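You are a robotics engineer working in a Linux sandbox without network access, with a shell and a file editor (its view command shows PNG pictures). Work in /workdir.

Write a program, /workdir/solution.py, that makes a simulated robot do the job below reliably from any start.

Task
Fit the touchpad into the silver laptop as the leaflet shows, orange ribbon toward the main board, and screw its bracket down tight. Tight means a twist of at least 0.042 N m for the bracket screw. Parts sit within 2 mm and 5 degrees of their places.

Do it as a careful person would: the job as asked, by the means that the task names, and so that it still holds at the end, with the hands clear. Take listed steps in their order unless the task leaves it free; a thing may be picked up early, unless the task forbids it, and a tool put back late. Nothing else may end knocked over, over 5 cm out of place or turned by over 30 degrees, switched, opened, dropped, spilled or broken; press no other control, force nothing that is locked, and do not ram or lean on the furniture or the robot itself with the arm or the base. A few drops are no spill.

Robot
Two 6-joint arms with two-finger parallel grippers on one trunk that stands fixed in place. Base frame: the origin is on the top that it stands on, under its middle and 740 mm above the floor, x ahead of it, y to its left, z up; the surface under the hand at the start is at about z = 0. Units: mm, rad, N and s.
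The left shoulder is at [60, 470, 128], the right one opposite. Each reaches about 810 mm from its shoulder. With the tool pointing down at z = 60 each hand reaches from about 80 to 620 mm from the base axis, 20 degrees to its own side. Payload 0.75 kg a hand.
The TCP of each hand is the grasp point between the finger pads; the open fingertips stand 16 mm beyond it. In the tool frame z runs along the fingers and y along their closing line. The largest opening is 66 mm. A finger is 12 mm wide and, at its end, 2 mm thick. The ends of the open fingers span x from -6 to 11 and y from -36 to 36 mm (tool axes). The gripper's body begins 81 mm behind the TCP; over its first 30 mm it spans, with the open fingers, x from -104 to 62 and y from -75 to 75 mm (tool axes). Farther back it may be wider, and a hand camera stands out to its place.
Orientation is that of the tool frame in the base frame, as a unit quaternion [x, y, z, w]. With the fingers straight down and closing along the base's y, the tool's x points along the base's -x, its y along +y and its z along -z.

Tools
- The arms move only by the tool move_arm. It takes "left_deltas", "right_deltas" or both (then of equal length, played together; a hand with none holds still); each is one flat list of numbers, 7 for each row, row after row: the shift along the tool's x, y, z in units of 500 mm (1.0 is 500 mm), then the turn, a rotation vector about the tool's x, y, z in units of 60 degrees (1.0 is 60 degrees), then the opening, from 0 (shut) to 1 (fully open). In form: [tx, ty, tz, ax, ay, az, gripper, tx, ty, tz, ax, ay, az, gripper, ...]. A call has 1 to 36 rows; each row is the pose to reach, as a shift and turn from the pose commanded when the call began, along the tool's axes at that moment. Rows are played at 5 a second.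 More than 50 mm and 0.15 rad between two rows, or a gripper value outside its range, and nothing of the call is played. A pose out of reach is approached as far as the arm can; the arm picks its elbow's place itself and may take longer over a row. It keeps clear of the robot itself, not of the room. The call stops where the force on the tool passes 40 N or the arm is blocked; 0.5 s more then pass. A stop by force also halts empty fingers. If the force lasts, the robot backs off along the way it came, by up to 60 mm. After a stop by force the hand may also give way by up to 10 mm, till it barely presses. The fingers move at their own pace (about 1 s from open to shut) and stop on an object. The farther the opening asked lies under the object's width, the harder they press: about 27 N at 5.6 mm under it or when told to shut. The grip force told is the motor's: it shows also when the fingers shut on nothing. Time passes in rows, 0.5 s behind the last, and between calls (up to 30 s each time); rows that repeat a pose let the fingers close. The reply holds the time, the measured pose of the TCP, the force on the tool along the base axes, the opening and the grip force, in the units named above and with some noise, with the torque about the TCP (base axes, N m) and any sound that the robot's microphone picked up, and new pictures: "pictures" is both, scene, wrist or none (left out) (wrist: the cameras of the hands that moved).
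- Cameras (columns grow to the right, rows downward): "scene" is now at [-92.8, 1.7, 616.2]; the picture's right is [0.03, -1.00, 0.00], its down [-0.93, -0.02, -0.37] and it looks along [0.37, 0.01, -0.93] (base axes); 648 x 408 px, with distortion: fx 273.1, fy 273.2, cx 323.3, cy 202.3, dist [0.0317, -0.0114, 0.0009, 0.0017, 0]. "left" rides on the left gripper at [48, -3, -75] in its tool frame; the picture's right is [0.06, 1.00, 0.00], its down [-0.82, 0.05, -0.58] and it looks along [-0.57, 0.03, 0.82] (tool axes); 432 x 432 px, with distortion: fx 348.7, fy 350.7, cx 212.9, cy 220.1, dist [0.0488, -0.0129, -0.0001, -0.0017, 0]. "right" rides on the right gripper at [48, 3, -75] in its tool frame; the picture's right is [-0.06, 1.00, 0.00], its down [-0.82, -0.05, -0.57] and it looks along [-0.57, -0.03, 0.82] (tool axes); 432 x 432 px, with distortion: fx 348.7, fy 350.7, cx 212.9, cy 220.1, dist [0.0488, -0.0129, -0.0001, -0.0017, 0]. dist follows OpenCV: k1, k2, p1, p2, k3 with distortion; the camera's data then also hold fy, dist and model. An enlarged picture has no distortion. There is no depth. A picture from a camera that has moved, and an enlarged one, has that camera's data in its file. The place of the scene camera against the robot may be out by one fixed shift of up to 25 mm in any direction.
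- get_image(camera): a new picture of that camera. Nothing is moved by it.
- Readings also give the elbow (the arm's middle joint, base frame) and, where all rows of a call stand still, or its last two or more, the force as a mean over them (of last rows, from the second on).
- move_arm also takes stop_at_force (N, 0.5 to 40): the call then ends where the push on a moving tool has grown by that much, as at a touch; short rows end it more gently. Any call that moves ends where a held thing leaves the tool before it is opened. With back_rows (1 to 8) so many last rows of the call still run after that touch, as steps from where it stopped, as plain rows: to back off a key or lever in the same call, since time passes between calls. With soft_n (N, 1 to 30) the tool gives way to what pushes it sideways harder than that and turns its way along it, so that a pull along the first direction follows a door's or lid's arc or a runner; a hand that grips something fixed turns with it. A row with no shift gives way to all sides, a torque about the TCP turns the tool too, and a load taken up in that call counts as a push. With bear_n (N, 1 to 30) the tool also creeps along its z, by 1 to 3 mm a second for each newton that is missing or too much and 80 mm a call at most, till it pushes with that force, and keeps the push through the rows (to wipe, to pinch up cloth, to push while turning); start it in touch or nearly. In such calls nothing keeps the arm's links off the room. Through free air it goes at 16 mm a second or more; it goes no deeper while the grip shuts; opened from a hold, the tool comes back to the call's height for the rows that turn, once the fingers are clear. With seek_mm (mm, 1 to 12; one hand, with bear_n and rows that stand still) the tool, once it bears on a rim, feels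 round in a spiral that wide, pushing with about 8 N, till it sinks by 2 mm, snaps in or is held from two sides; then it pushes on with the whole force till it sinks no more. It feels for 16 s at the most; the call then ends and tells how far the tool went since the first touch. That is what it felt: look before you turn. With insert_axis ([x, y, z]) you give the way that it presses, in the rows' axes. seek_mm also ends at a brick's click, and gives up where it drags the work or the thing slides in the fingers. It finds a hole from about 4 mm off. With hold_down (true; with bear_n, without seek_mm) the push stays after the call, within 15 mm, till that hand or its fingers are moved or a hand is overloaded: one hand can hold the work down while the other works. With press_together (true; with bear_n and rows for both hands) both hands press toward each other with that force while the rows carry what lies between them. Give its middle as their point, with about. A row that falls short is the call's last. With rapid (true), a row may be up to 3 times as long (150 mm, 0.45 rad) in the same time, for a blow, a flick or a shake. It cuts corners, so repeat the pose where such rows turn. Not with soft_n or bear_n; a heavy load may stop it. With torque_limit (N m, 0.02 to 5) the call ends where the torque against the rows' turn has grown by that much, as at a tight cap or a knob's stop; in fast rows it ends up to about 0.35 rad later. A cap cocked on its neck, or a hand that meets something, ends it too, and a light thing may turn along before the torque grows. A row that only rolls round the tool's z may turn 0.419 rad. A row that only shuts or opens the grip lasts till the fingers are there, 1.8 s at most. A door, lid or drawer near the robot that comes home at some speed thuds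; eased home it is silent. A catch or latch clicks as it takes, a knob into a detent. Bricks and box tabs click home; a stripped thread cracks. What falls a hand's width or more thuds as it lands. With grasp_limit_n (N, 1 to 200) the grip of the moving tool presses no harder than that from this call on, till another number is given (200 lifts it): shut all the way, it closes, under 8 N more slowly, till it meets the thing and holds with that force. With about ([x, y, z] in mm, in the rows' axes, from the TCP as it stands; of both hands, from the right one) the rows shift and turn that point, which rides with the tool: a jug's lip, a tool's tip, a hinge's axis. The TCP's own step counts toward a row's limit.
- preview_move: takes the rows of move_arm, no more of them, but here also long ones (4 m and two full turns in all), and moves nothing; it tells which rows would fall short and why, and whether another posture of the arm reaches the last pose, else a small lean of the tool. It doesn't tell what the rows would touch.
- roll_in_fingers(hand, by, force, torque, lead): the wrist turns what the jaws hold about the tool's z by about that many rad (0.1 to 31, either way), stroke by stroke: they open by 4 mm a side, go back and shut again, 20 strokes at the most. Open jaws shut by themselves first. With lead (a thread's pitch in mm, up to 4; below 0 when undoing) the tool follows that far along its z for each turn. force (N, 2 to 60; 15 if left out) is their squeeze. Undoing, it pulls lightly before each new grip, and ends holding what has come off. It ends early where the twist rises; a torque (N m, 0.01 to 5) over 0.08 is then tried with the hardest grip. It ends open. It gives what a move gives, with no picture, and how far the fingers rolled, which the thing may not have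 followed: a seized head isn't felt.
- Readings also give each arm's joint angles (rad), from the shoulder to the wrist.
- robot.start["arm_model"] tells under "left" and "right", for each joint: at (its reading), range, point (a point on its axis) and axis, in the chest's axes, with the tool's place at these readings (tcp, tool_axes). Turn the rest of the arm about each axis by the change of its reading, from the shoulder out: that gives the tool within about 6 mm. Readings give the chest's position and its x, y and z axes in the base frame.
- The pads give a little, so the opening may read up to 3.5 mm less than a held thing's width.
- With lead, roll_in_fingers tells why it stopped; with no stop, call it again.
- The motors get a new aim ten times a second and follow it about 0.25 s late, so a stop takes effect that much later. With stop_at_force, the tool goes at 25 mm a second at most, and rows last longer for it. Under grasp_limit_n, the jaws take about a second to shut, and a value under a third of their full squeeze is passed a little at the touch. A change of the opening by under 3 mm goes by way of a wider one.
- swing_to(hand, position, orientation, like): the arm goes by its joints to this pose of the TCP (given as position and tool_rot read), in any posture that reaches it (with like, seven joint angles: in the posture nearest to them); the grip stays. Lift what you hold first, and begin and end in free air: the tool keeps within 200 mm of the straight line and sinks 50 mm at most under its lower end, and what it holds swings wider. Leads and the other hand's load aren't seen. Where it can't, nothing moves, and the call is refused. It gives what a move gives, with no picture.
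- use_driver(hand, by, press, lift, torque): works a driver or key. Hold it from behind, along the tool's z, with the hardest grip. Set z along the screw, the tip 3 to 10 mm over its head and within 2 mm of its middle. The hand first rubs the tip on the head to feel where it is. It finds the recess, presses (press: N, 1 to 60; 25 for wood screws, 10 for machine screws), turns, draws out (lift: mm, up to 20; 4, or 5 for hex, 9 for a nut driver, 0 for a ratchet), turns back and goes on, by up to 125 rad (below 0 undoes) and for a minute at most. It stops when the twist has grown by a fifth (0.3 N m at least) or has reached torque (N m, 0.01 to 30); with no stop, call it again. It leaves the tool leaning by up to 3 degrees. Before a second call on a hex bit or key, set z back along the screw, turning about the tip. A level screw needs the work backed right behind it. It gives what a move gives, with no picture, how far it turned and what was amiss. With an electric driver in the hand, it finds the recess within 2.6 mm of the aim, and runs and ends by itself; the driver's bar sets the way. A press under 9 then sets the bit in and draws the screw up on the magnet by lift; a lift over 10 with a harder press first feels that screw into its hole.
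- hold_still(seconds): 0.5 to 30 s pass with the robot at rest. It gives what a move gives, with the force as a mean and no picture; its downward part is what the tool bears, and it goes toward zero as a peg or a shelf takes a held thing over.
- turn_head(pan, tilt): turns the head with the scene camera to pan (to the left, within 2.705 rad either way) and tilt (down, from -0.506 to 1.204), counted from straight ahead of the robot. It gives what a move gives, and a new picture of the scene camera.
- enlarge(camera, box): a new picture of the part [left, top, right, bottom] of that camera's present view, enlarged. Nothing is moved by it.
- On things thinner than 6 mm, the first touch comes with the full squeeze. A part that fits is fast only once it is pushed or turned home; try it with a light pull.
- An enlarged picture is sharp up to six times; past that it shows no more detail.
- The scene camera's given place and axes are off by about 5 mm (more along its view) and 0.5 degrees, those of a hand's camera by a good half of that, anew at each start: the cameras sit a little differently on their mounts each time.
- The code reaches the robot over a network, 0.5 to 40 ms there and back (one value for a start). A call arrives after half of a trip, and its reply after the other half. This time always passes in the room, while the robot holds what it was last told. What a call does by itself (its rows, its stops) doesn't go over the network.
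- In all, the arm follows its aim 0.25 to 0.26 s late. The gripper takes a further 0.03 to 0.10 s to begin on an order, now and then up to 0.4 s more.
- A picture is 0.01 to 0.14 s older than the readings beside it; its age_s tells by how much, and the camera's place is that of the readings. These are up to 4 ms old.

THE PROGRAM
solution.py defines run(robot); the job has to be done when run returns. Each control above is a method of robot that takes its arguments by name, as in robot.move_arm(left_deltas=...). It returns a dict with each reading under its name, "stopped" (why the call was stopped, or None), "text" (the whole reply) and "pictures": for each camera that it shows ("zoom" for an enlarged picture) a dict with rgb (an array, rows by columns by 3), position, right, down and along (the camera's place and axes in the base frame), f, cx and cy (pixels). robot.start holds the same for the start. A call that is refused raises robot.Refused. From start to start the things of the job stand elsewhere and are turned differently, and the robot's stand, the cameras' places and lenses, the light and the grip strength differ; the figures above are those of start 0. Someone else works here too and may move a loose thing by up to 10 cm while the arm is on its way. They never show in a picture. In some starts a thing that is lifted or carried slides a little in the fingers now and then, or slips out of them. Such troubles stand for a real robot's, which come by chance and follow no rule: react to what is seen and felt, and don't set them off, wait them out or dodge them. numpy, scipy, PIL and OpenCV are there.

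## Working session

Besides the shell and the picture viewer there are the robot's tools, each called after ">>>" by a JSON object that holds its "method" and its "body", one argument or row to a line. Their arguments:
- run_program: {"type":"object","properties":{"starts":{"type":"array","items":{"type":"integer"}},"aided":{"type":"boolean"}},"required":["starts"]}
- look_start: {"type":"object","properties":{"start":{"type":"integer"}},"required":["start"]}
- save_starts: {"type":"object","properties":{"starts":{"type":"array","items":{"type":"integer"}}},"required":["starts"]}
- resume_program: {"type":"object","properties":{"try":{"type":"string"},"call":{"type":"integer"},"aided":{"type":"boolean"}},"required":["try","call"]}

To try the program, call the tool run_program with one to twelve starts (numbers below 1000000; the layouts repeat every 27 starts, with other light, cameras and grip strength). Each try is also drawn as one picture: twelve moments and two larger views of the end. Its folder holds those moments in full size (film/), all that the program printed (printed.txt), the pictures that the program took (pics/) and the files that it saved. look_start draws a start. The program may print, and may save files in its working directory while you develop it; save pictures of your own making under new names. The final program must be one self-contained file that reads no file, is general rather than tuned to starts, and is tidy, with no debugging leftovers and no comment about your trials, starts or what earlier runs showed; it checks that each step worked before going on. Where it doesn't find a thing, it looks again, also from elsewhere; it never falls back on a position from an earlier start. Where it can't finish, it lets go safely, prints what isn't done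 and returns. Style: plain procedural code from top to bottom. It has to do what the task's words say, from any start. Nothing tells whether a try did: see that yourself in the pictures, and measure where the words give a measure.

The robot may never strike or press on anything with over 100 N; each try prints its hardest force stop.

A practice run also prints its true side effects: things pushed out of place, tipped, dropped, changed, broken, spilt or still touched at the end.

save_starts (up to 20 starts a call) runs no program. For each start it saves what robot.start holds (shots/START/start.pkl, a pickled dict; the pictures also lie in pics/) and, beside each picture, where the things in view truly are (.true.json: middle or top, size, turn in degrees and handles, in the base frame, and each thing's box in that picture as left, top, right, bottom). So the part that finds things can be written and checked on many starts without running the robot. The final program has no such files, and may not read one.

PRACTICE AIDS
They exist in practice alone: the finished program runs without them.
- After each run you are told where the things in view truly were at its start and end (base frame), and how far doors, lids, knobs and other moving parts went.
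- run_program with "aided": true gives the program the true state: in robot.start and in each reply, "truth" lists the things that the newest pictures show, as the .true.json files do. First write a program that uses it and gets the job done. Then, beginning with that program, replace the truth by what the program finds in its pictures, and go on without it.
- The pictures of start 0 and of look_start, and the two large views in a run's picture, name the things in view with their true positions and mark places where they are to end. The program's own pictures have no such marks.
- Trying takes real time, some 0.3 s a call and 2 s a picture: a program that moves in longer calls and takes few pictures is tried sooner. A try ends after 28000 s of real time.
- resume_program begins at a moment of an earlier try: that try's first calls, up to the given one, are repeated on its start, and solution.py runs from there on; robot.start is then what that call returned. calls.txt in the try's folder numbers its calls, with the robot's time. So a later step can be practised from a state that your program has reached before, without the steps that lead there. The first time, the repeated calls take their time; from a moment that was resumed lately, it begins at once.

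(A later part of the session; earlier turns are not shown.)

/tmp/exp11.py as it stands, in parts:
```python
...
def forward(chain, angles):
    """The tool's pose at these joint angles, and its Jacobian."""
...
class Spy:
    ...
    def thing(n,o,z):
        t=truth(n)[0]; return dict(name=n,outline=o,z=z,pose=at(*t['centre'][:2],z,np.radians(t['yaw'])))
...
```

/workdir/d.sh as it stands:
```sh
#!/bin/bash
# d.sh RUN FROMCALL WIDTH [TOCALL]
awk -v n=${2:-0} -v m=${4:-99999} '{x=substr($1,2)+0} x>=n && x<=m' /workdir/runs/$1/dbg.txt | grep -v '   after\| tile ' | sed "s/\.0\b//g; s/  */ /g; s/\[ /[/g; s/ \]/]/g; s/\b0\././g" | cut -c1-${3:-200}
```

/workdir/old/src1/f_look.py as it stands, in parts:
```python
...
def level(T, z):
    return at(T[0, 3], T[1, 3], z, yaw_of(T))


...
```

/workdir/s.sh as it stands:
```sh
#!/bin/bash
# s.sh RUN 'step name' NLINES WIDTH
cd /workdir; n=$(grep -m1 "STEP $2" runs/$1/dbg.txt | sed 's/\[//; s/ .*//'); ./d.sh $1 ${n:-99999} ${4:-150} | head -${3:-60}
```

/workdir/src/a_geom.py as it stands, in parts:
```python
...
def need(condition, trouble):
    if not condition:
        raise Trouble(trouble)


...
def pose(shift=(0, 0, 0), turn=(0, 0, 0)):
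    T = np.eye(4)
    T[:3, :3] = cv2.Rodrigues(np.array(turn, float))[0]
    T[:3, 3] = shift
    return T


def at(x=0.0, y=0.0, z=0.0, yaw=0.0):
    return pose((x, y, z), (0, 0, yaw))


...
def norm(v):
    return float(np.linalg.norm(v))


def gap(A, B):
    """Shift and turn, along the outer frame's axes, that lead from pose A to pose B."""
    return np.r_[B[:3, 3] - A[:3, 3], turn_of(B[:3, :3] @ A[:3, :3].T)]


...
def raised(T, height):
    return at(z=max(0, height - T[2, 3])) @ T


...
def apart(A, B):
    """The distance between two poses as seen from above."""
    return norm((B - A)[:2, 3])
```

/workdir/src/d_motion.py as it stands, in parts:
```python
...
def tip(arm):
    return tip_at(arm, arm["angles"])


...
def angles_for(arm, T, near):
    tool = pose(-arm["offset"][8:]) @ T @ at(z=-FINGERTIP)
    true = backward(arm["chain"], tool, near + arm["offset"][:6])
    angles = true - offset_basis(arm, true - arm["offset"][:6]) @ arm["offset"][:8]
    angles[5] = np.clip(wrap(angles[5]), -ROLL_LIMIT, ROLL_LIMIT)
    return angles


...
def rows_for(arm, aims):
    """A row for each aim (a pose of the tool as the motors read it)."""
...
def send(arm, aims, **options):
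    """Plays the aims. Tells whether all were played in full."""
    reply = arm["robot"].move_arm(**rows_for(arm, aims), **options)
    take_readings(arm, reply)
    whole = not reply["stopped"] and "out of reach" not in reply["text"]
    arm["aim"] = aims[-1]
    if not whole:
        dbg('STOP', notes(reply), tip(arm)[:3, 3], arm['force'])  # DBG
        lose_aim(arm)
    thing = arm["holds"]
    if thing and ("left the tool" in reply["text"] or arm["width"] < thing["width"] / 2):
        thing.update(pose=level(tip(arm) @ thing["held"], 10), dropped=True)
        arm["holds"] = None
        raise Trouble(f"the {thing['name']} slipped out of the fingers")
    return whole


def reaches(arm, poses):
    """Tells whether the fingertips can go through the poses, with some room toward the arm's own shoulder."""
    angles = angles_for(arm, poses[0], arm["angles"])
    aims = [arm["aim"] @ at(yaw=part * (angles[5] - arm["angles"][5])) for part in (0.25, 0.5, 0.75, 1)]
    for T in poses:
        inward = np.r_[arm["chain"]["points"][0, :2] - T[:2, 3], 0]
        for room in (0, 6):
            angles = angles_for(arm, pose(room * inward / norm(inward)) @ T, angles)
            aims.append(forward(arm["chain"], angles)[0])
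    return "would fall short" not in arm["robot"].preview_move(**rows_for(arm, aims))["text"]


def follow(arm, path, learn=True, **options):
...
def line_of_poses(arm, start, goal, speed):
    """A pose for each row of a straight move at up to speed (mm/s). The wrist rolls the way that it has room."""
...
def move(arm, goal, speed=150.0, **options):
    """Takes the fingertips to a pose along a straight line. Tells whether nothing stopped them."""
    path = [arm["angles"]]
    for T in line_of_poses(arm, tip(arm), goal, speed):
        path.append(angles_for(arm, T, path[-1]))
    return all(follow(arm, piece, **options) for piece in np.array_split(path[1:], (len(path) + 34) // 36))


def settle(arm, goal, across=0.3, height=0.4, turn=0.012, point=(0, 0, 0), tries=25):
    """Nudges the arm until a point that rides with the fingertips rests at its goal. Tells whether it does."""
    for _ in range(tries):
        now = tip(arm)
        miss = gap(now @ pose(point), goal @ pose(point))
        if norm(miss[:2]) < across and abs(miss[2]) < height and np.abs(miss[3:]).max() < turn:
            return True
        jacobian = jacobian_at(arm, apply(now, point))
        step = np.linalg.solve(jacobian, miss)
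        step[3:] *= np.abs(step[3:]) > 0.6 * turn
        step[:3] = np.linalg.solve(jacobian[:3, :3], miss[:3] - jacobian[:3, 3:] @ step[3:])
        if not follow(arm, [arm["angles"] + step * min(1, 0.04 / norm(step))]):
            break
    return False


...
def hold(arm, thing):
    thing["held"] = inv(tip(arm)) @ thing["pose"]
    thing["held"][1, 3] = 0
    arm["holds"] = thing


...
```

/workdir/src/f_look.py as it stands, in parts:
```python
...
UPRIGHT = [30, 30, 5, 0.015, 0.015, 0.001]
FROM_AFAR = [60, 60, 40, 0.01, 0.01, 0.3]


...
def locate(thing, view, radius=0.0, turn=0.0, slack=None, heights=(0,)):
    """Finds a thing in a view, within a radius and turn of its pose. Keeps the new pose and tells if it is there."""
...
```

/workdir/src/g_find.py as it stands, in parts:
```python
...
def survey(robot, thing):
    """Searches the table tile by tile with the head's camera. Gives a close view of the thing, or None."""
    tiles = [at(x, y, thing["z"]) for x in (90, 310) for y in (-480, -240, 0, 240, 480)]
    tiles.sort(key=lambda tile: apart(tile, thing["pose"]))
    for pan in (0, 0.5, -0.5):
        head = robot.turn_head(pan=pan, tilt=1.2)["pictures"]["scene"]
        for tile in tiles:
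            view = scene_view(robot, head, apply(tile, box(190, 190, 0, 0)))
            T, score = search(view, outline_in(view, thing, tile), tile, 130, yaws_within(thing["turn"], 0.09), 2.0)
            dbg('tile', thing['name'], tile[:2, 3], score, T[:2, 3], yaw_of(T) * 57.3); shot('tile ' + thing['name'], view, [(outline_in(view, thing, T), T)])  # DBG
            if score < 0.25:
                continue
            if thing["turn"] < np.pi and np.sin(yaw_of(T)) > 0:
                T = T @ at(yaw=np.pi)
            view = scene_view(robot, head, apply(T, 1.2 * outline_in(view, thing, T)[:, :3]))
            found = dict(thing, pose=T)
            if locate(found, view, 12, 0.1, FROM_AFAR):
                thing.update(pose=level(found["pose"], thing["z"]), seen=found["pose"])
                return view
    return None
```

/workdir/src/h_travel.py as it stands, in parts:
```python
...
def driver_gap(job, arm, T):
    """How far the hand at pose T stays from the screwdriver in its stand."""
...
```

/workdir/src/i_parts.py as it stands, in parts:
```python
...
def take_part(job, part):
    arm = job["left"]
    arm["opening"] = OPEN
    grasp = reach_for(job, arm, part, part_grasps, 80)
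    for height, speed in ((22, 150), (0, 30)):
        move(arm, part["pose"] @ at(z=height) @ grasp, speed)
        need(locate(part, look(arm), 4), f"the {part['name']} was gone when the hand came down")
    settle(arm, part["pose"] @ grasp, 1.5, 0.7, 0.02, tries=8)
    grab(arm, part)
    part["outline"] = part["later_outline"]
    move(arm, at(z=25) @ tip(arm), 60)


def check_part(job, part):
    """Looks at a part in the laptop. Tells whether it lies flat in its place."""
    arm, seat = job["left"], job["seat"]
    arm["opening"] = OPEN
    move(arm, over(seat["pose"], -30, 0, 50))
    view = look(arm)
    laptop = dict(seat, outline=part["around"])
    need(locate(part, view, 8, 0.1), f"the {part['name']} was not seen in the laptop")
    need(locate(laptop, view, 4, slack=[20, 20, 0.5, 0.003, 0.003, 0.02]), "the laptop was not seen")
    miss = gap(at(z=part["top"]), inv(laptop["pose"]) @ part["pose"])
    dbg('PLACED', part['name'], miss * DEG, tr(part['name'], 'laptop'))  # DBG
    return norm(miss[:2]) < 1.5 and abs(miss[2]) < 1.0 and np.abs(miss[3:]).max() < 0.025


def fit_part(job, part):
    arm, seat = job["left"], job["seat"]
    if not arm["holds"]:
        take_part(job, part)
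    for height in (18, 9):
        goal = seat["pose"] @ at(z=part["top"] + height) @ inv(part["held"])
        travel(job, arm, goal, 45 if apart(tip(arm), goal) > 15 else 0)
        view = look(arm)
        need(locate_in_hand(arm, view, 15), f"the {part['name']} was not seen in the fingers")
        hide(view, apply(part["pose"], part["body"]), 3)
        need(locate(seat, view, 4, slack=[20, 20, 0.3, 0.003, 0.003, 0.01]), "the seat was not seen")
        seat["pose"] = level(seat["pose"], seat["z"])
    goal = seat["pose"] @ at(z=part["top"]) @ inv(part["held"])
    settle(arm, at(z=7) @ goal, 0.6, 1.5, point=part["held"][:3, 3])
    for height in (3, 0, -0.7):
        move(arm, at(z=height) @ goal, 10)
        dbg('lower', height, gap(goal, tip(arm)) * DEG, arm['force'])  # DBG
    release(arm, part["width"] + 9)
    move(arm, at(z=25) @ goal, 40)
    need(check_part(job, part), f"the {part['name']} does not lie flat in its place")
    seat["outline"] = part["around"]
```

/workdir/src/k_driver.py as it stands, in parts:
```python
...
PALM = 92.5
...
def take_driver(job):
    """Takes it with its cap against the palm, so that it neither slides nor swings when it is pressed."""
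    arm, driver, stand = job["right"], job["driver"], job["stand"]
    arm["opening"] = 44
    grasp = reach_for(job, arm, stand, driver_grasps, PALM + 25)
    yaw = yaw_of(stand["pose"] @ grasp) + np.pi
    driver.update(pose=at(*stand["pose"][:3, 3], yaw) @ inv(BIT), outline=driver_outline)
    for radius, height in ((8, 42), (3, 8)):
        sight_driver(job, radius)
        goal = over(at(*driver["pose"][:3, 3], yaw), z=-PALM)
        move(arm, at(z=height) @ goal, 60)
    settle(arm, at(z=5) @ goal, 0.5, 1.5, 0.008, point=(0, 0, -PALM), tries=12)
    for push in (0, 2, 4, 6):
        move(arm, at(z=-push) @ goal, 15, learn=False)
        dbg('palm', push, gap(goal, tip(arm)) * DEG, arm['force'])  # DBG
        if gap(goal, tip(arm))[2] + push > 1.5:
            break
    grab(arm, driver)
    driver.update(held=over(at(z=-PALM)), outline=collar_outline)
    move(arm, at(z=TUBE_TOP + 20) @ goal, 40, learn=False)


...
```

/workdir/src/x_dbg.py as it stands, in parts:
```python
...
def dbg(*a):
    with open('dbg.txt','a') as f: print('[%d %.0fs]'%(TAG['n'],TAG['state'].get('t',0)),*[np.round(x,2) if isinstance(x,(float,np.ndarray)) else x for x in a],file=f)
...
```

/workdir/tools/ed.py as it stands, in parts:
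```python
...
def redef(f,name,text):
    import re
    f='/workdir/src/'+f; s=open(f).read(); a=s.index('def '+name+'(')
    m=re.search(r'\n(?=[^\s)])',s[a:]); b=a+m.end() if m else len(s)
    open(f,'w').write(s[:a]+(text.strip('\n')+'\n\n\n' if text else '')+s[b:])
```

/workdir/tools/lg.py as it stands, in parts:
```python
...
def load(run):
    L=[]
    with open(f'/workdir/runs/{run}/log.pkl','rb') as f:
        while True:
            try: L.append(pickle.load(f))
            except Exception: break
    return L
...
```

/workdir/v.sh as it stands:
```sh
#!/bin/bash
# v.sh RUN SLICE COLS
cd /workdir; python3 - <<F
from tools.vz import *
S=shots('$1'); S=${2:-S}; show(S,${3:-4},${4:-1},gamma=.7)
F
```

View /tmp/a.png

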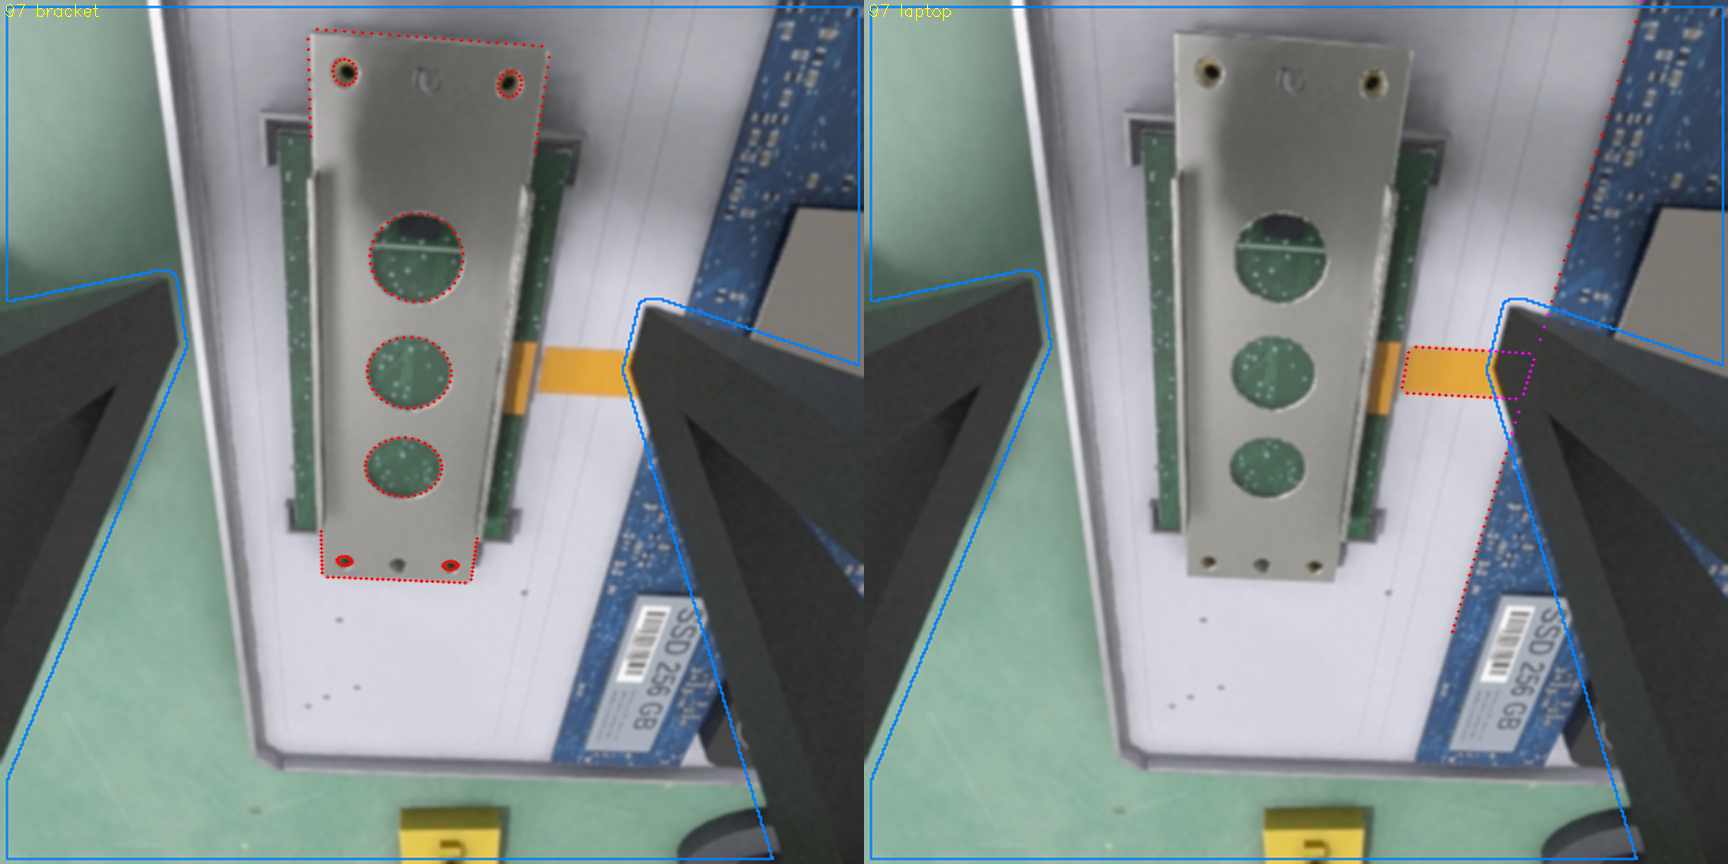

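```bash
cd /workdir; ./s.sh 055_start10 'set screw 1' 60 220 | grep -v "tap " ; ls runs/055_start10 runs/055_start10/film; tail -12 runs/055_start10/calls.txt | cut -c1-200
```

```text
[116 106s] locate laptop .65 .83 [2.05 1.55 -.52 .07 -.33 -.09] @ [153.2 27.37 8.78]
[116 106s] STEP set screw 1 194
[118 108s] grasp screw rack [56.24 -91.46 14.35] -1.51 0
[121 114s] locate screw rack .63 .97 [.9 .55 -1.1 .09 -.05 .38] @ [53.24 -138.84 7.9]
[124 117s] locate screw rack .18 .74 [-.85 -.13 .55 .06 -.11 .13] @ [52.4 -138.97 8.45]
[124 117s] locate screw 1 .94 [-.34 -.31 .01 . -. -.] @ [57.49 -91.31 17.4]
[138 134s] pinch 5.7 [.17 .93 .28] [46, -87, 14] y-108 t17
[148 141s] pinch 5.5 [.08 -. -.05] [46, -86, 14] y-107 t5
[153 146s] STOP ["right hand out of reach, approached as far as the arm can: row 7 (row 7: the arm would meet the robot's body; short by 5 mm and .035 rad)"] [79.56 -88.6 37.06] [-.2 -1.8 -2.8]
[153 146s] TROUBLE set screw 1 the right arm was stopped on its way
[154 147s] STOP ["right hand out of reach, approached as far as the arm can: row 1 (row 1: the arm would meet the robot's body; short by 4 mm and .017 rad)"] [79.56 -88.5 37.15] [. .2 -1.9]
[154 147s] TROUBLE set screw 1 the right arm was stopped on its way
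[155 148s] STOP ["right hand out of reach, approached as far as the arm can: row 1 (row 1: the arm would meet the robot's body; short by 4 mm and .017 rad)"] [79.56 -88.41 37.25] [-.2 .4 -.7]
[155 148s] TROUBLE set screw 1 the right arm was stopped on its way
[156 148s] STOP ["right hand out of reach, approached as far as the arm can: row 1 (row 1: the arm would meet the robot's body; short by 4 mm and .017 rad)"] [79.56 -88.31 37.34] [.7 -.3 -1.6]
[156 148s] TROUBLE set screw 1 the right arm was stopped on its way
runs/055_start10:
calls.txt
dbg.txt
film
film.png
log.pkl
pics
printed.txt
solution.py
views.pkl

runs/055_start10/film:
00_0s.png
01_11s.png
02_14s.png
03_32s.png
04_43s.png
05_60s.png
06_73s.png
07_90s.png
08_93s.png
09_114s.png
10_128s.png
11_149s.png
145 138.6 s move_arm
146 139.3 s move_arm
147 140.1 s move_arm
148 141.2 s move_arm
149 142.0 s move_arm
150 142.0 s enlarge
151 143.5 s move_arm
152 144.3 s move_arm
153 146.2 s move_arm
154 147.0 s move_arm
155 147.8 s move_arm
156 148.5 s move_arm
```

```bash
cd /workdir; awk '{x=substr($1,2)+0} x>=76 && x<=137' runs/055_start4/dbg.txt | sed 's/  */ /g' | cut -c1-130 | head -24;  ./v.sh 055_start4 '[s for s in S if 81<s["n"]<92][:6]' 3 1
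```

```text
[76 68s] locate bracket 0.52 0.99 [ 0.25 0.43 0.01 -0.13 0.05 0. ] @ [205.06 329.07 13.45]
[78 71s] grab bracket 39.1 [ 5.07 1.12 -0.15 0.2 0.04 -0.46]
[81 75s] STOP ['stopped in row 10 (left hand): the held thing left the tool; the commanded pose is now the measured one'] [179.43 
[81 75s] TROUBLE fit the bracket the bracket slipped out of the fingers
[82 75s] grasp bracket [179.6 181.28 10. ] -0.41 0.0
[86 78s] locate bracket 0.08 0.23 [-15.06 3.9 5.16 11.63 5. 1.67] @ [164.86 188.86 15.16]
[86 78s] locate bracket 0.24 0.44 [ 39.81 -3.28 5.57 -0.34 1.99 -81.9 ] @ [219.74 181.68 15.57]
[91 85s] tile bracket [ 90. 240.] 0.5 [214. 286.] 63.53
[92 85s] locate bracket 0.48 0.57 [-15.65 -13.73 31.18 1.03 0.17 1.23] @ [198.35 272.27 44.38]
[93 85s] tile bracket [310. 240.] 0.5 [214. 286.] 63.53
[94 85s] locate bracket 0.48 0.57 [-15.29 -13.35 30.34 1.01 0.05 1.31] @ [198.71 272.65 43.54]
[95 85s] tile bracket [90. 0.] 0.27 [192. 94.] -90.01
[96 85s] locate bracket 0.27 0.27 [-2.86 -0.98 6.43 -0.1 -0.45 -0.16] @ [189.14 93.02 19.63]
[97 85s] tile bracket [310. 0.] 0.28 [192. 94.] -90.01
[98 85s] locate bracket 0.27 0.27 [-2.85 -0.98 6.41 -0.09 -0.46 -0.15] @ [189.15 93.02 19.61]
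[99 85s] tile bracket [ 90. 480.] 0.18 [212. 372.] -47.65
[100 85s] tile bracket [310. 480.] 0.19 [210. 372.] -47.65
[101 85s] tile bracket [ 90. -240.] 0.33 [ 114. -238.] -63.53
[102 85s] locate bracket 0.33 0.42 [-0.7 -0.55 4.43 -1.19 -0.34 -1.43] @ [ 113.3 -238.55 17.63]
[103 85s] tile bracket [ 310. -240.] 0.25 [ 252. -194.] -42.36
[104 85s] tile bracket [ 90. -480.] 0.18 [ 16. -382.] 0.0
[105 85s] tile bracket [ 310. -480.] 0.17 [ 234. -594.] 84.71
[107 89s] tile bracket [ 90. 240.] 0.51 [208. 286.] 63.53
[108 89s] locate bracket 0.49 0.56 [-14.64 -13.03 30.77 0.9 0.42 1.18] @ [193.36 272.97 43.97]
```

View /tmp/a.png

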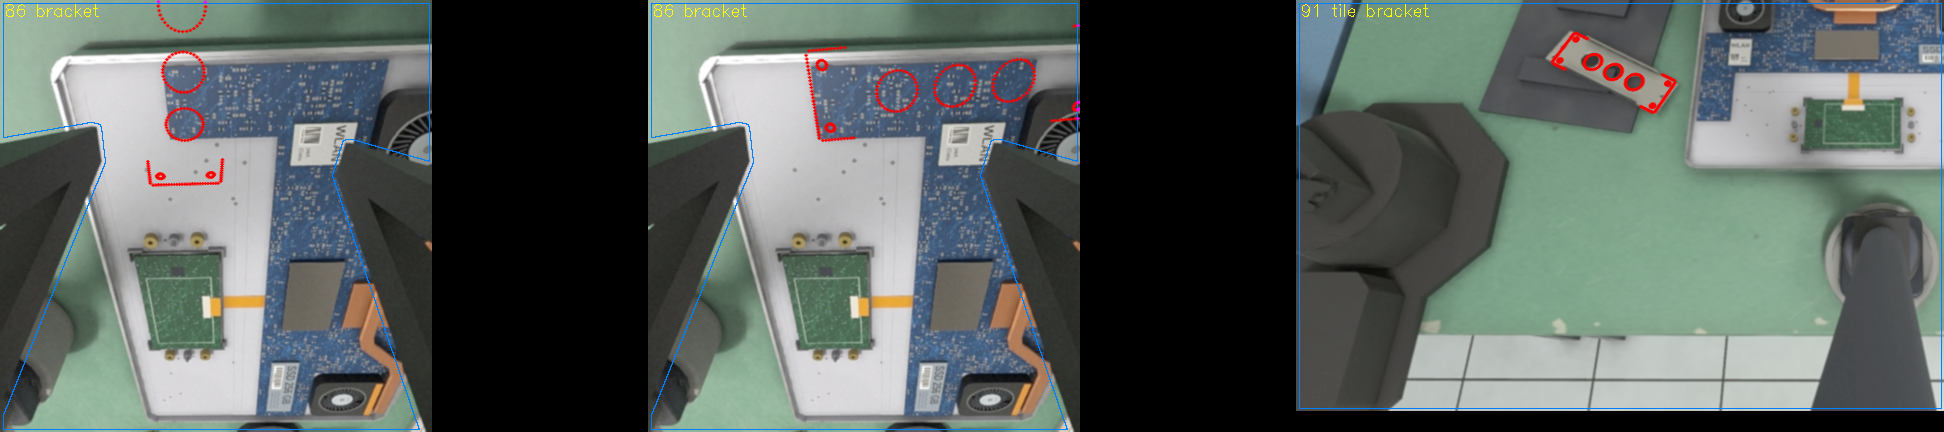

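```bash
cd /workdir; for d in $(ls -d runs/055_start* | sort -V); do grep -B1 -A1 " sunk " $d/dbg.txt | grep -v '^--' | sed 's/^\[[0-9]* [0-9]*s\]//; s/  */ /g; s/\[ /[/g' | awk -v s=${d#*start} '{ if($1=="tap") a=$3" "$4" "$5; else if($1=="sunk") b=$4" "$6; else print s, a, "|", b, "|", $2,$3,$4, $(NF-2),$NF}'; done
```

```text
1 [-0.12 -0.53 -1.81] | 17] t5 | [1.21 -0.04 -3.06] 17] t0
1 [0.27 0.65 -1.22] | 18] t3 | [0.02 -0.4 -2.78] 17] t0
1 [0.17 0.06 -1.39] | 18] t2 | [0.13 -0.04 -2.7 17] t0
1 [-0.19 0.64 -1.03] | 18] t3 | [0.54 -0.19 -3.12] 17] t0
11 [0.83 0.03 -1.76] | 17] t22 | [1.38 1.79 -1.61] 17] t22
12 [-0.64 -0.07 -1.12] | 18] t1 | [0.4 0.33 -2.17] 17] t0
12 [-0.48 0.16 -2.27] | 17] t6 | [0.23 0.19 -3.02] 17] t0
12 [-0.5 -0.01 -2.05] | 17] t0 | [0.84 0.27 -2.87] 17] t0
12 [-0.57 -0.25 -2.1 | 17] t0 | [1.31 -0.57 -3.01] 17] t0
13 [-0.23 0.08 -1.62] | 17] t5 | [1.28 0.33 -2.41] 17] t0
13 [-0.28 0.19 -2.14] | 17] t0 | [0.87 0.46 -2.94] 17] t0
13 [0.12 0.1 -1.85] | 17] t0 | [1.3 0.17 -2.35] 17] t0
13 [0.02 0.25 -2.3 | 17] t0 | [0.02 0.09 -2.81] 17] t0
14 [-0.26 -0.99 -1.13] | 18] t2 | [1.54 -0.46 -2.67] 17] t0
14 [-0.36 0.32 -1.92] | 17] t0 | [-0.06 0.29 -2.63] 17] t0
14 [-0.24 -0.83 -0.91] | 17] t0 | [1.57 -0.56 -3.61] 17] t0
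14 [-0.31 -0.3 -1.93] | 17] t0 | [1.05 0.33 -2.72] 17] t0
15 [0.15 0.48 -1.84] | 17] t0 | [0.86 0.18 -2.25] 17] t0
15 [-0.18 -0.31 -1.91] | 17] t0 | [0.88 0.12 -2.63] 17] t0
15 [-0.09 -0.48 -1.87] | 17] t0 | [1.65 -0.22 -2.52] 17] t0
15 [-0.34 -0.44 -2.18] | 17] t0 | [1.32 -0.11 -2.93] 17] t0
17 [2.01 -0.33 -1.55] | 17] t23 | [0.29 2.41 -1.53] 17] t22
21 [-1.05 0. -2.18] | 17] t0 | [0.49 0.76 -3.1 17] t0
21 [-0.55 -0.71 -1.9 | 17] t0 | [1.08 0.05 -2.63] 17] t0
21 [-0.57 -0.13 -1.74] | 17] t0 | [1.01 0.09 -2.55] 17] t0
21 [-0.75 0.4 -1.11] | 17] t0 | [-0.04 0.28 -2.83] 17] t0
26 [0.51 -0.42 -0.78] | 18] t3 | [1.98 -0.01 -2.73] 17] t0
26 [-0.31 -0.01 -1.15] | 17] t0 | [0.97 -0.28 -2.67] 17] t0
26 [-0.16 -0.32 -0.99] | 17] t0 | [1.38 0.04 -2.45] 17] t0
26 [-0.09 0.51 -1.02] | 18] t6 | [0.24 0.31 -2.58] 17] t0
```

```bash
cd /workdir; for s in 11 17; do grep -B2 "STARTED" runs/055_start$s/dbg.txt | sed 's/  */ /g' | cut -c1-200; done; ./d.sh 055_start11 168 150 184 | grep -v "tap "; ./v.sh 055_start11 '[s for s in S if s["n"] in (167,183,221)][:8]' 4 1
```

```text
[167 184s] locate bracket 0.37 0.94 [-0.34 -0.99 0.77 -0.02 0. 0.34] @ [144.82 26.57 15.37]
[167 184s] locate screw 0.63 0.76 [ 2.45 2.03 0. -0. 0. 0. ] @ [132.85 86.5 20.3 ]
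[167 184s] STARTED True [2.45 2.03] screw:[126, 89, 17] y86 t43 laptop:[208, 30, 10] y-90 t0
[291 355s] locate bracket 0.33 0.93 [-2.34 -1.11 0.61 -0.01 -0.06 -0.03] @ [112.46 17.55 15.21]
[291 355s] locate screw 0.72 0.92 [ 0.69 3.14 0. 0. -0. 0. ] @ [99.16 78.71 20.3 ]
[291 355s] STARTED True [0.69 3.14] screw:[125, 89, 17] y22 t43 laptop:[208, 30, 10] y-90 t0
[170 190s] grasp screw rack [18.69 -240.52 14.38] -1.49 0
[173 196s] locate screw rack .69 .93 [.1 1.45 -.69 -.02 .06 .2] @ [28.16 -253. 8.24]
[176 199s] locate screw rack .18 .7 [-.36 -.99 -.06 -.03 .04 -.01] @ [27.8 -253.99 8.18]
[176 199s] locate screw 1 .56 [.02 -.01 -. -. -. -.] @ [20.39 -239.79 17.09]
[183 212s] locate screw rack .82 .96 [-2.46 3.69 11.24 -.03 .37 .83] @ [27.54 -254.31 20.24]
[183 212s] locate screw 1 .23 [-1.52 -.76 .01 . . -.] @ [3.93 -212.15 29.17]
[183 212s] locate screw 1 .96 [-.42 -1.18 . . -. -.] @ [19.8 -241.18 29.09]
[183 212s] locate screw 1 1 [.02 . -. -. . .] @ [35. -268.61 29.]
[183 212s] locate screw 1 .98 [-.02 .08 . . -. -.] @ [49.73 -297.15 28.92]
[183 212s] TROUBLE set screw 1 the screw was gone when the hand came down
[184 212s] grasp screw rack [18.19 -240.35 14.35] -1.5 0
```

View /tmp/a.png

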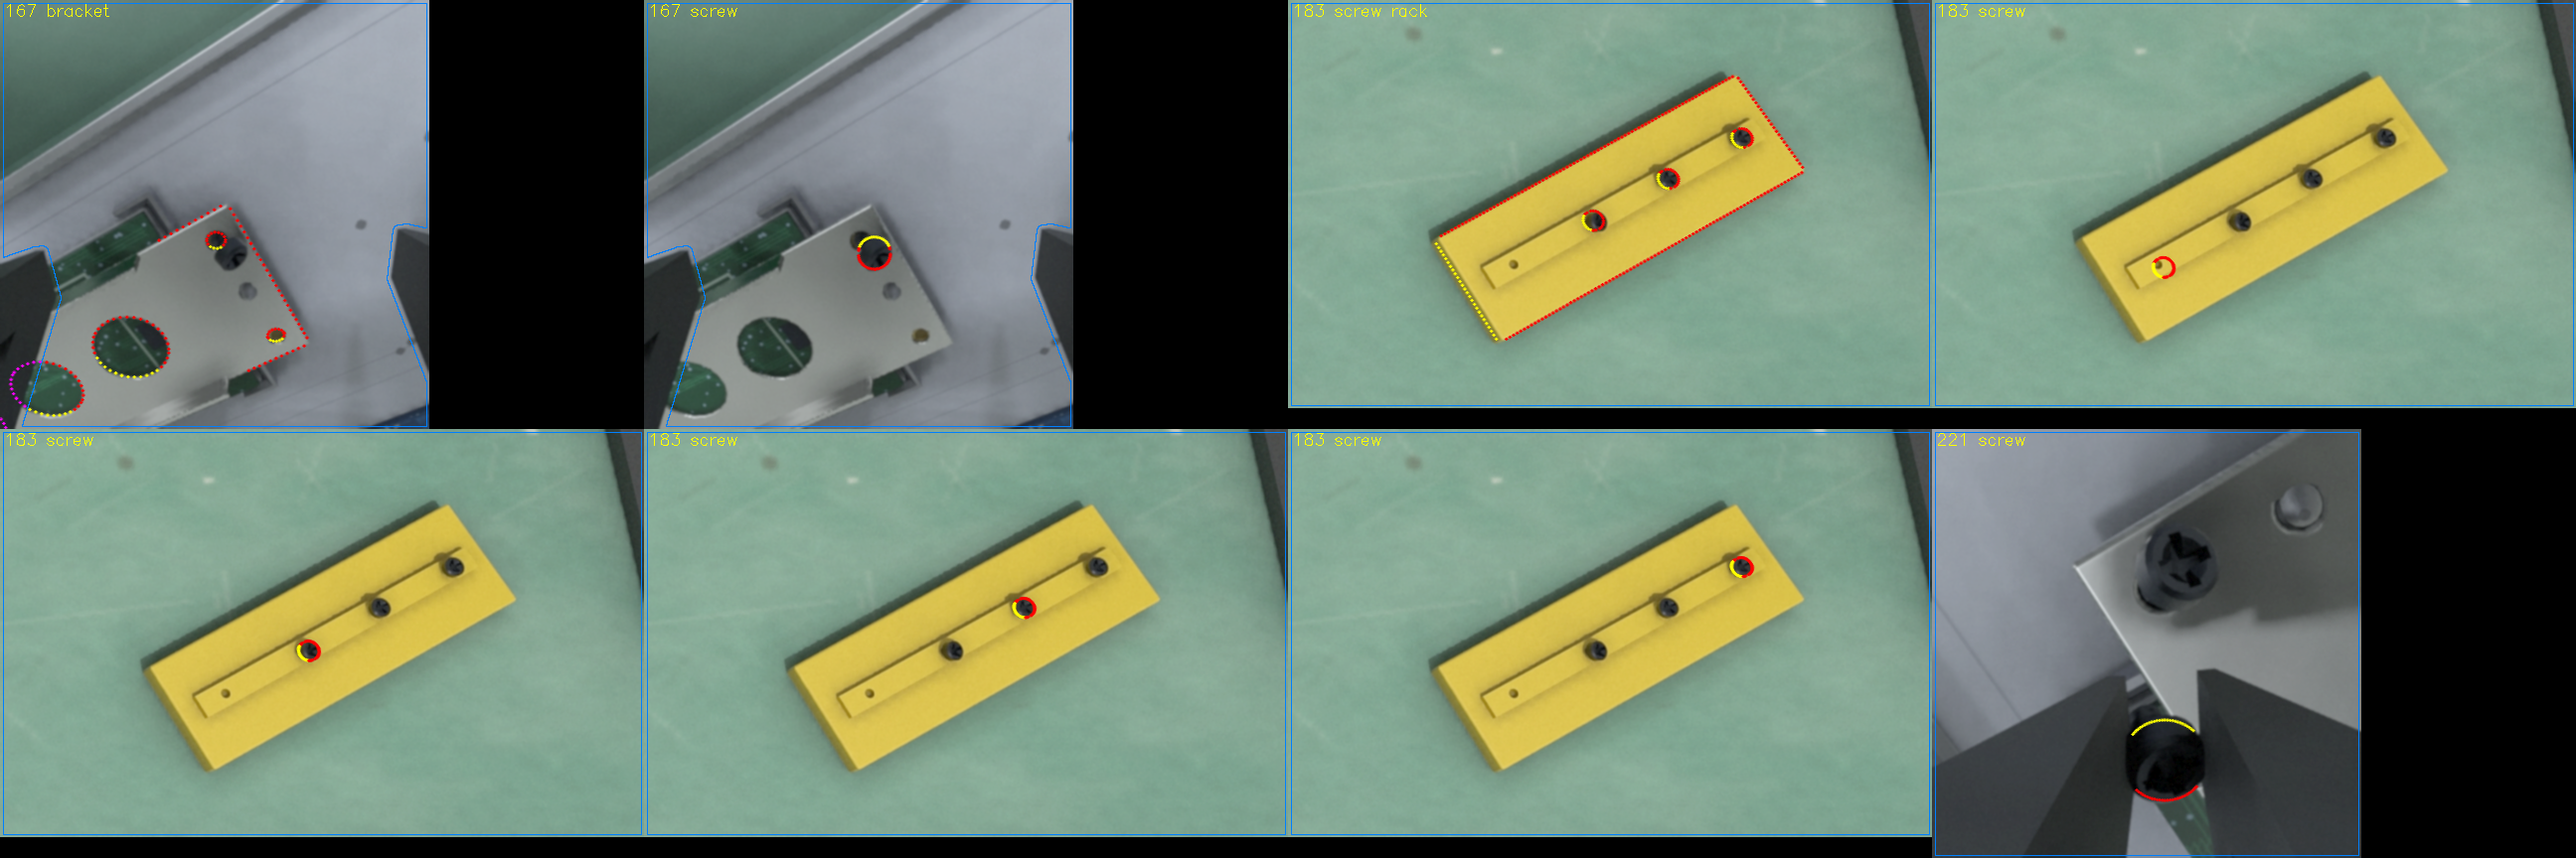

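```bash
cd /workdir; grep "STROKE\|pressed\|TROUBLE" runs/053_start6/dbg.txt | sed 's/^\[[0-9]* [0-9]*s\]//; s/  */ /g; s/\[ /[/g; s/ \]/]/g; s/\b0\././g' | awk '{if($1=="pressed") p=$2" "$3" "$4; else {print p, "|", $0; p=""}}' | sed 's/STROKE//' | cut -c1-140
```

```text
 |  TROUBLE fit the touchpad the touchpad does not lie flat in its place
 |  TROUBLE tighten screw 1 the right arm was stopped on its way
[1.57 -.17 -5.69] |   5.58 [2.13 -.2] .07 [.9 2.5 .3] .94 -2.64 True .01 12.2 [123, 81, 17] y90 t0
[.01 .66 -1.85] |   5.1 [.65 1.02] 2.99 [1.4 -2.5 14.8] 2.13 .62 False .01 12.2 [123, 81, 16] y-107 t0
[.15 .51 -1.71] |   4.65 [.93 .98] 2.7 [.9 -3. 14.7] 2.13 .62 False .03 12.2 [123, 81, 16] y71 t0
 |   4.21 [-.23 .15] 4.24 [-2. -10.1 -.1] 1.11 -2.77 False -.01 12.2 [123, 81, 16] y71 t0
[-.16 .54 -.77] |   4.88 [.93 .57] 2.39 [-1.6 -8.4 12.9] 1.97 .62 False .05 12.2 [123, 81, 16] y-113 t0
[-.26 .46 -.61] |   4.44 [.77 .59] 2.1 [-.8 -7. 15.8] 1.85 .62 False .05 12.2 [123, 82, 16] y67 t0
[-.23 .57 -.74] |   3.99 [.95 .72] 1.99 [.3 -9.4 11.7] 2.06 .63 False .03 12.2 [123, 82, 15] y-113 t0
[-.13 .33 -.41] |   3.54 [.89 .72] 1.33 [.3 2.8 17.] 1.77 .62 False .0 12.2 [123, 82, 15] y67 t0
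 |   3.1 [-.04 -.53] 3.51 [-1.9 -12. .5] .9 -2.77 False .03 12.2 [123, 82, 15] y67 t0
[-.15 .1 -1.1] |   3.95 [1.06 .14] 1.33 [-1.6 -16.6 10.] 1.98 .62 False .01 12.2 [123, 82, 15] y-113 t0
[-.21 .31 -.75] |   3.5 [.93 .18] .91 [.5 -9.3 11.4] 1.79 .62 False .02 12.2 [123, 82, 15] y72 t0
[-.43 .61 -.43] |   3.06 [.56 .76] .88 [-.2 -8.4 12.5] 1.67 .62 False .0 12.2 [123, 82, 14] y-113 t0
[-.28 .45 -.64] |   3.05 [.66 .57] .52 [.9 3.5 15.8] 1.6 .61 False .07 12.2 [123, 82, 14] y67 t0
[-.66 .34 -1.12] |   3.05 [-.3 .83] .51 [-.2 1. -.1] .98 -1.91 True .02 12.2 [123, 82, 14] y42 t0
[-.03 .09 -2.31] |   5.42 [.39 .19] 2.69 [.7 -.1 12.5] .57 2.79 False .01 12.2 [153, -34, 16] y120 t0
[.07 .24 -1.07] |   4.97 [.48 .15] 3.69 [.8 -1.2 15.] .34 2.79 False .03 12.2 [153, -33, 16] y164 t0
[.01 .34 -2.23] |   4.53 [.17 .55] 2.0 [-.4 2.2 16.5] .45 2.79 False .01 12.2 [153, -33, 15] y-152 t0
[.17 .39 -.98] |   4.08 [.22 .09] 2.52 [-.7 -2.6 16.4] .35 2.8 False .02 12.2 [153, -33, 15] y-107 t0
[-.03 .32 -2.43] |   3.64 [.33 .1] 1.0 [-.1 -6.4 11.4] .45 2.8 False .05 12.2 [153, -33, 14] y-61 t0
[-.22 .3 -.97] |   3.19 [.09 .19] .52 [-.5 -3.7 -1.3] .49 2.78 True .04 12.2 [153, -33, 14] y39 t0
[.12 .31 -1.11] |   2.94 [.08 .24] .51 [-.2 -3.1 -1.7] .21 -1.65 True .02 12.2 [153, -33, 14] y22 t0
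[.32 .17 -2.21] |   5.45 [.48 .04] 2.89 [.5 4.9 15.9] .74 2.79 False -.02 12.2 [151, 83, 16] y128 t0
[.25 .32 -.86] |   5.0 [.32 .32] 3.59 [-.7 -5.2 11.7] .65 2.79 False .01 12.2 [151, 83, 16] y173 t0
[.35 .28 -2.22] |   4.56 [.89 .27] 1.91 [-1.1 -8.4 7.9] .64 2.8 False -.01 12.2 [151, 83, 15] y-146 t0
[.45 .17 -.77] |   4.11 [.26 .27] 2.8 [-2.8 -14.5 10.1] .69 2.79 False -.01 12.2 [151, 83, 15] y-102 t0
[.16 .24 -2.14] |   3.66 [.33 .27] 1.2 [-1.4 -8.8 8.7] .63 2.79 False -.01 12.2 [151, 83, 14] y-59 t0
[.16 .21 -.8] |   3.22 [.05 .52] .81 [-.1 -1.3 1.1] .56 2.79 True -.02 12.2 [151, 83, 14] y39 t0
[.1 .25 -1.07] |   3.21 [.22 .28] .76 [.4 .1 .1] .13 -1.77 True -.02 12.2 [151, 83, 14] y32 t0
[.04 .2 -2.6] |   5.63 [.38 .1] 2.79 [-.3 .5 16.5] .38 2.79 False .03 12.2 [125, -33, 16] y127 t0
[.08 .42 -1.14] |   5.18 [.03 .02] 3.5 [-.8 -4.8 15.1] .28 2.79 False .03 12.2 [125, -33, 16] y171 t0
[.25 .23 -2.41] |   4.74 [.47 .23] 1.83 [-.6 -.3 16.8] .34 2.8 False .03 12.2 [124, -33, 15] y-148 t0
[.29 .04 -1.36] |   4.29 [.13 .08] 2.9 [-.3 -5.7 15.4] .18 2.79 False .03 12.2 [124, -33, 15] y-102 t0
[.31 .21 -2.52] |   3.85 [.32 .04] .81 [-.7 -.1 17.3] .41 2.79 False .01 12.2 [124, -33, 14] y-56 t0
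[.3 .23 -1.19] |   3.4 [.41 .56] .63 [.5 -5.7 12.7] .19 2.79 False .05 12.2 [124, -33, 14] y36 t0
[.15 .48 -1.06] |   3.05 [-.02 .29] .52 [-1.2 -1.9 -1.5] .36 -1.78 True .03 12.2 [124, -33, 14] y31 t0
[-.02 .26 -1.2] |   3.03 [.12 .3] .71 [-1.6 -2.5 -.9] .17 -1.66 True .0 12.2 [124, -33, 14] y28 t0
```

```bash
cd /workdir; cp -r src old/src4; python3 - <<'E'
from tools.ed import *
redef('d_motion.py','reaches','''
def reaches(arm, poses):
    """Tells whether the fingertips can go through the poses, with some room toward the shoulder and the trunk."""
    angles = angles_for(arm, poses[0], arm["angles"])
    aims = [arm["aim"] @ at(yaw=part * (angles[5] - arm["angles"][5])) for part in (0.25, 0.5, 0.75, 1)]
    for T in poses:
        for body in (arm["chain"]["points"][0, :2], (0, 0)):
            inward = np.r_[body - T[:2, 3], 0]
            angles = angles_for(arm, pose(6 * inward / norm(inward)) @ T, angles)
            aims.append(forward(arm["chain"], angles)[0])
    return "would fall short" not in arm["robot"].preview_move(**rows_for(arm, aims))["text"]
''')
sub('d_motion.py','''def settle(arm, goal, across=0.3, height=0.4, turn=0.012, point=(0, 0, 0), tries=25):
    """Nudges the arm until a point that rides with the fingertips rests at its goal. Tells whether it does."""
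''','''def settle(arm, goal, within, turn, point=(0, 0, 0), tries=25):
    """Nudges a point that rides with the fingertips to its goal, within limits along their axes. Tells if it did."""
''','''        if norm(miss[:2]) < across and abs(miss[2]) < height and np.abs(miss[3:]).max() < turn:''',
'''        if (np.abs(miss[:3] @ goal[:3, :3]) < within).all() and np.abs(miss[3:]).max() < turn:''',
'''thing.update(pose=level(tip(arm) @ thing["held"], 10), dropped=True)''','''thing["pose"] = level(tip(arm) @ thing["held"], 10)''',
'''    thing["held"][1, 3] = 0
''','''    thing["held"][1, 3] = 0
    thing["taken_at"] = tip(arm)
''')
sub('i_parts.py','1.5, 0.7, 0.02, tries=8','(1.3, 1.3, 0.7), 0.02, tries=8','0.6, 1.5, point=part["held"][:3, 3]','(0.5, 0.5, 1.5), 0.012, part["held"][:3, 3]',
'abs(miss[2]) < 1.0 and np.abs(miss[3:]).max() < 0.025','abs(miss[2]) < 2.0 and np.abs(miss[3:]).max() < 0.02',
'need(locate(seat, view, 4, slack=[20, 20, 0.3, 0.003, 0.003, 0.01]), "the seat was not seen")','expect(job, seat, locate(seat, view, 4, slack=[20, 20, 0.3, 0.003, 0.003, 0.01]))')
sub('k_driver.py','0.5, 1.5, 0.008, point=(0, 0, -PALM), tries=12','(0.45, 0.45, 1.5), 0.008, (0, 0, -PALM), 12')
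sub('f_look.py','FROM_AFAR = [60, 60, 40, 0.01, 0.01, 0.3]\n','')
sub('g_find.py','''            if locate(found, view, 12, 0.1, FROM_AFAR):''','''            if any(locate(found, view, 12, 0.1, [60, 60, 40, tilt, tilt, 0.3]) for tilt in (0.01, thing["slack"][3])):''')
redef('h_travel.py','travel','''
def route(job, arm, goal, height, detour):
    """The corners of a way up and across to a pose, as much higher as the screwdriver needs, and poses along it."""
    start, end = raised(tip(arm), height), raised(goal, height)
    corners = [start, at(detour) @ start, at(detour) @ end, end]
    poses = [T for A, B in zip(corners, corners[1:]) for T in line_of_poses(arm, A, B, 100)]
    if height < 175 and min(driver_gap(job, arm, T) for T in poses) < 25:
        return route(job, arm, goal, height + 20, detour)
    return corners, poses


def travel(job, arm, goal, height=50):
    """Goes up, across and down to a pose, by a detour to the front where the robot's own body is in the way."""
    for detour in (0, 40, 80, 120, 0):
        corners, poses = route(job, arm, goal, height, detour)
        if apart(tip(arm), goal) < 30 or reaches(arm, poses[::len(poses) // 16 + 1]):
            break
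        dbg('DETOUR', detour, tip(arm)[:3, 3], goal[:3, 3])  # DBG
    for T in corners + [goal]:
        if norm(gap(tip(arm), T) * np.repeat([1, 100], 3)) > 3:
            need(move(arm, T) or apart(tip(arm), T) < 5, f"the {arm['hand']} arm was stopped on its way")
''')
E
grep -n "DETOUR" -B8 -A6 src/h_travel.py | head -5; grep -h "grasp screw rack" runs/05[45]_start*/dbg.txt | awk '{print $(NF-1), $NF}' | sort | uniq -c | sort -rn | head -5; python3 - <<'E'
from tools.vz import *
L=load('055_start12')
for l in L:
    if l['what']=='preview_move' and 'short' in l['text']: print(l['n'],l['text'][:600]); break
E
```

```text
23-
24-
25-def travel(job, arm, goal, height=50):
26-    """Goes up, across and down to a pose, by a detour to the front where the robot's own body is in the way."""
27-    for detour in (0, 40, 80, 120, 0):
      4 -1.5 0.0
      2 -1.69 0.0
      2 -1.58 0.0
      2 -1.57 0.0
      2 -1.56 0.0
321 right hand would fall short: row 7, 8, 9, 10 (row 7: the arm would meet the robot's body; short by 18.0 mm and 0.0 rad; no clear posture reaches the last pose from here; it does with the tool turned by [-0.489, 0.175, -0.017] rad about the base axes)
```

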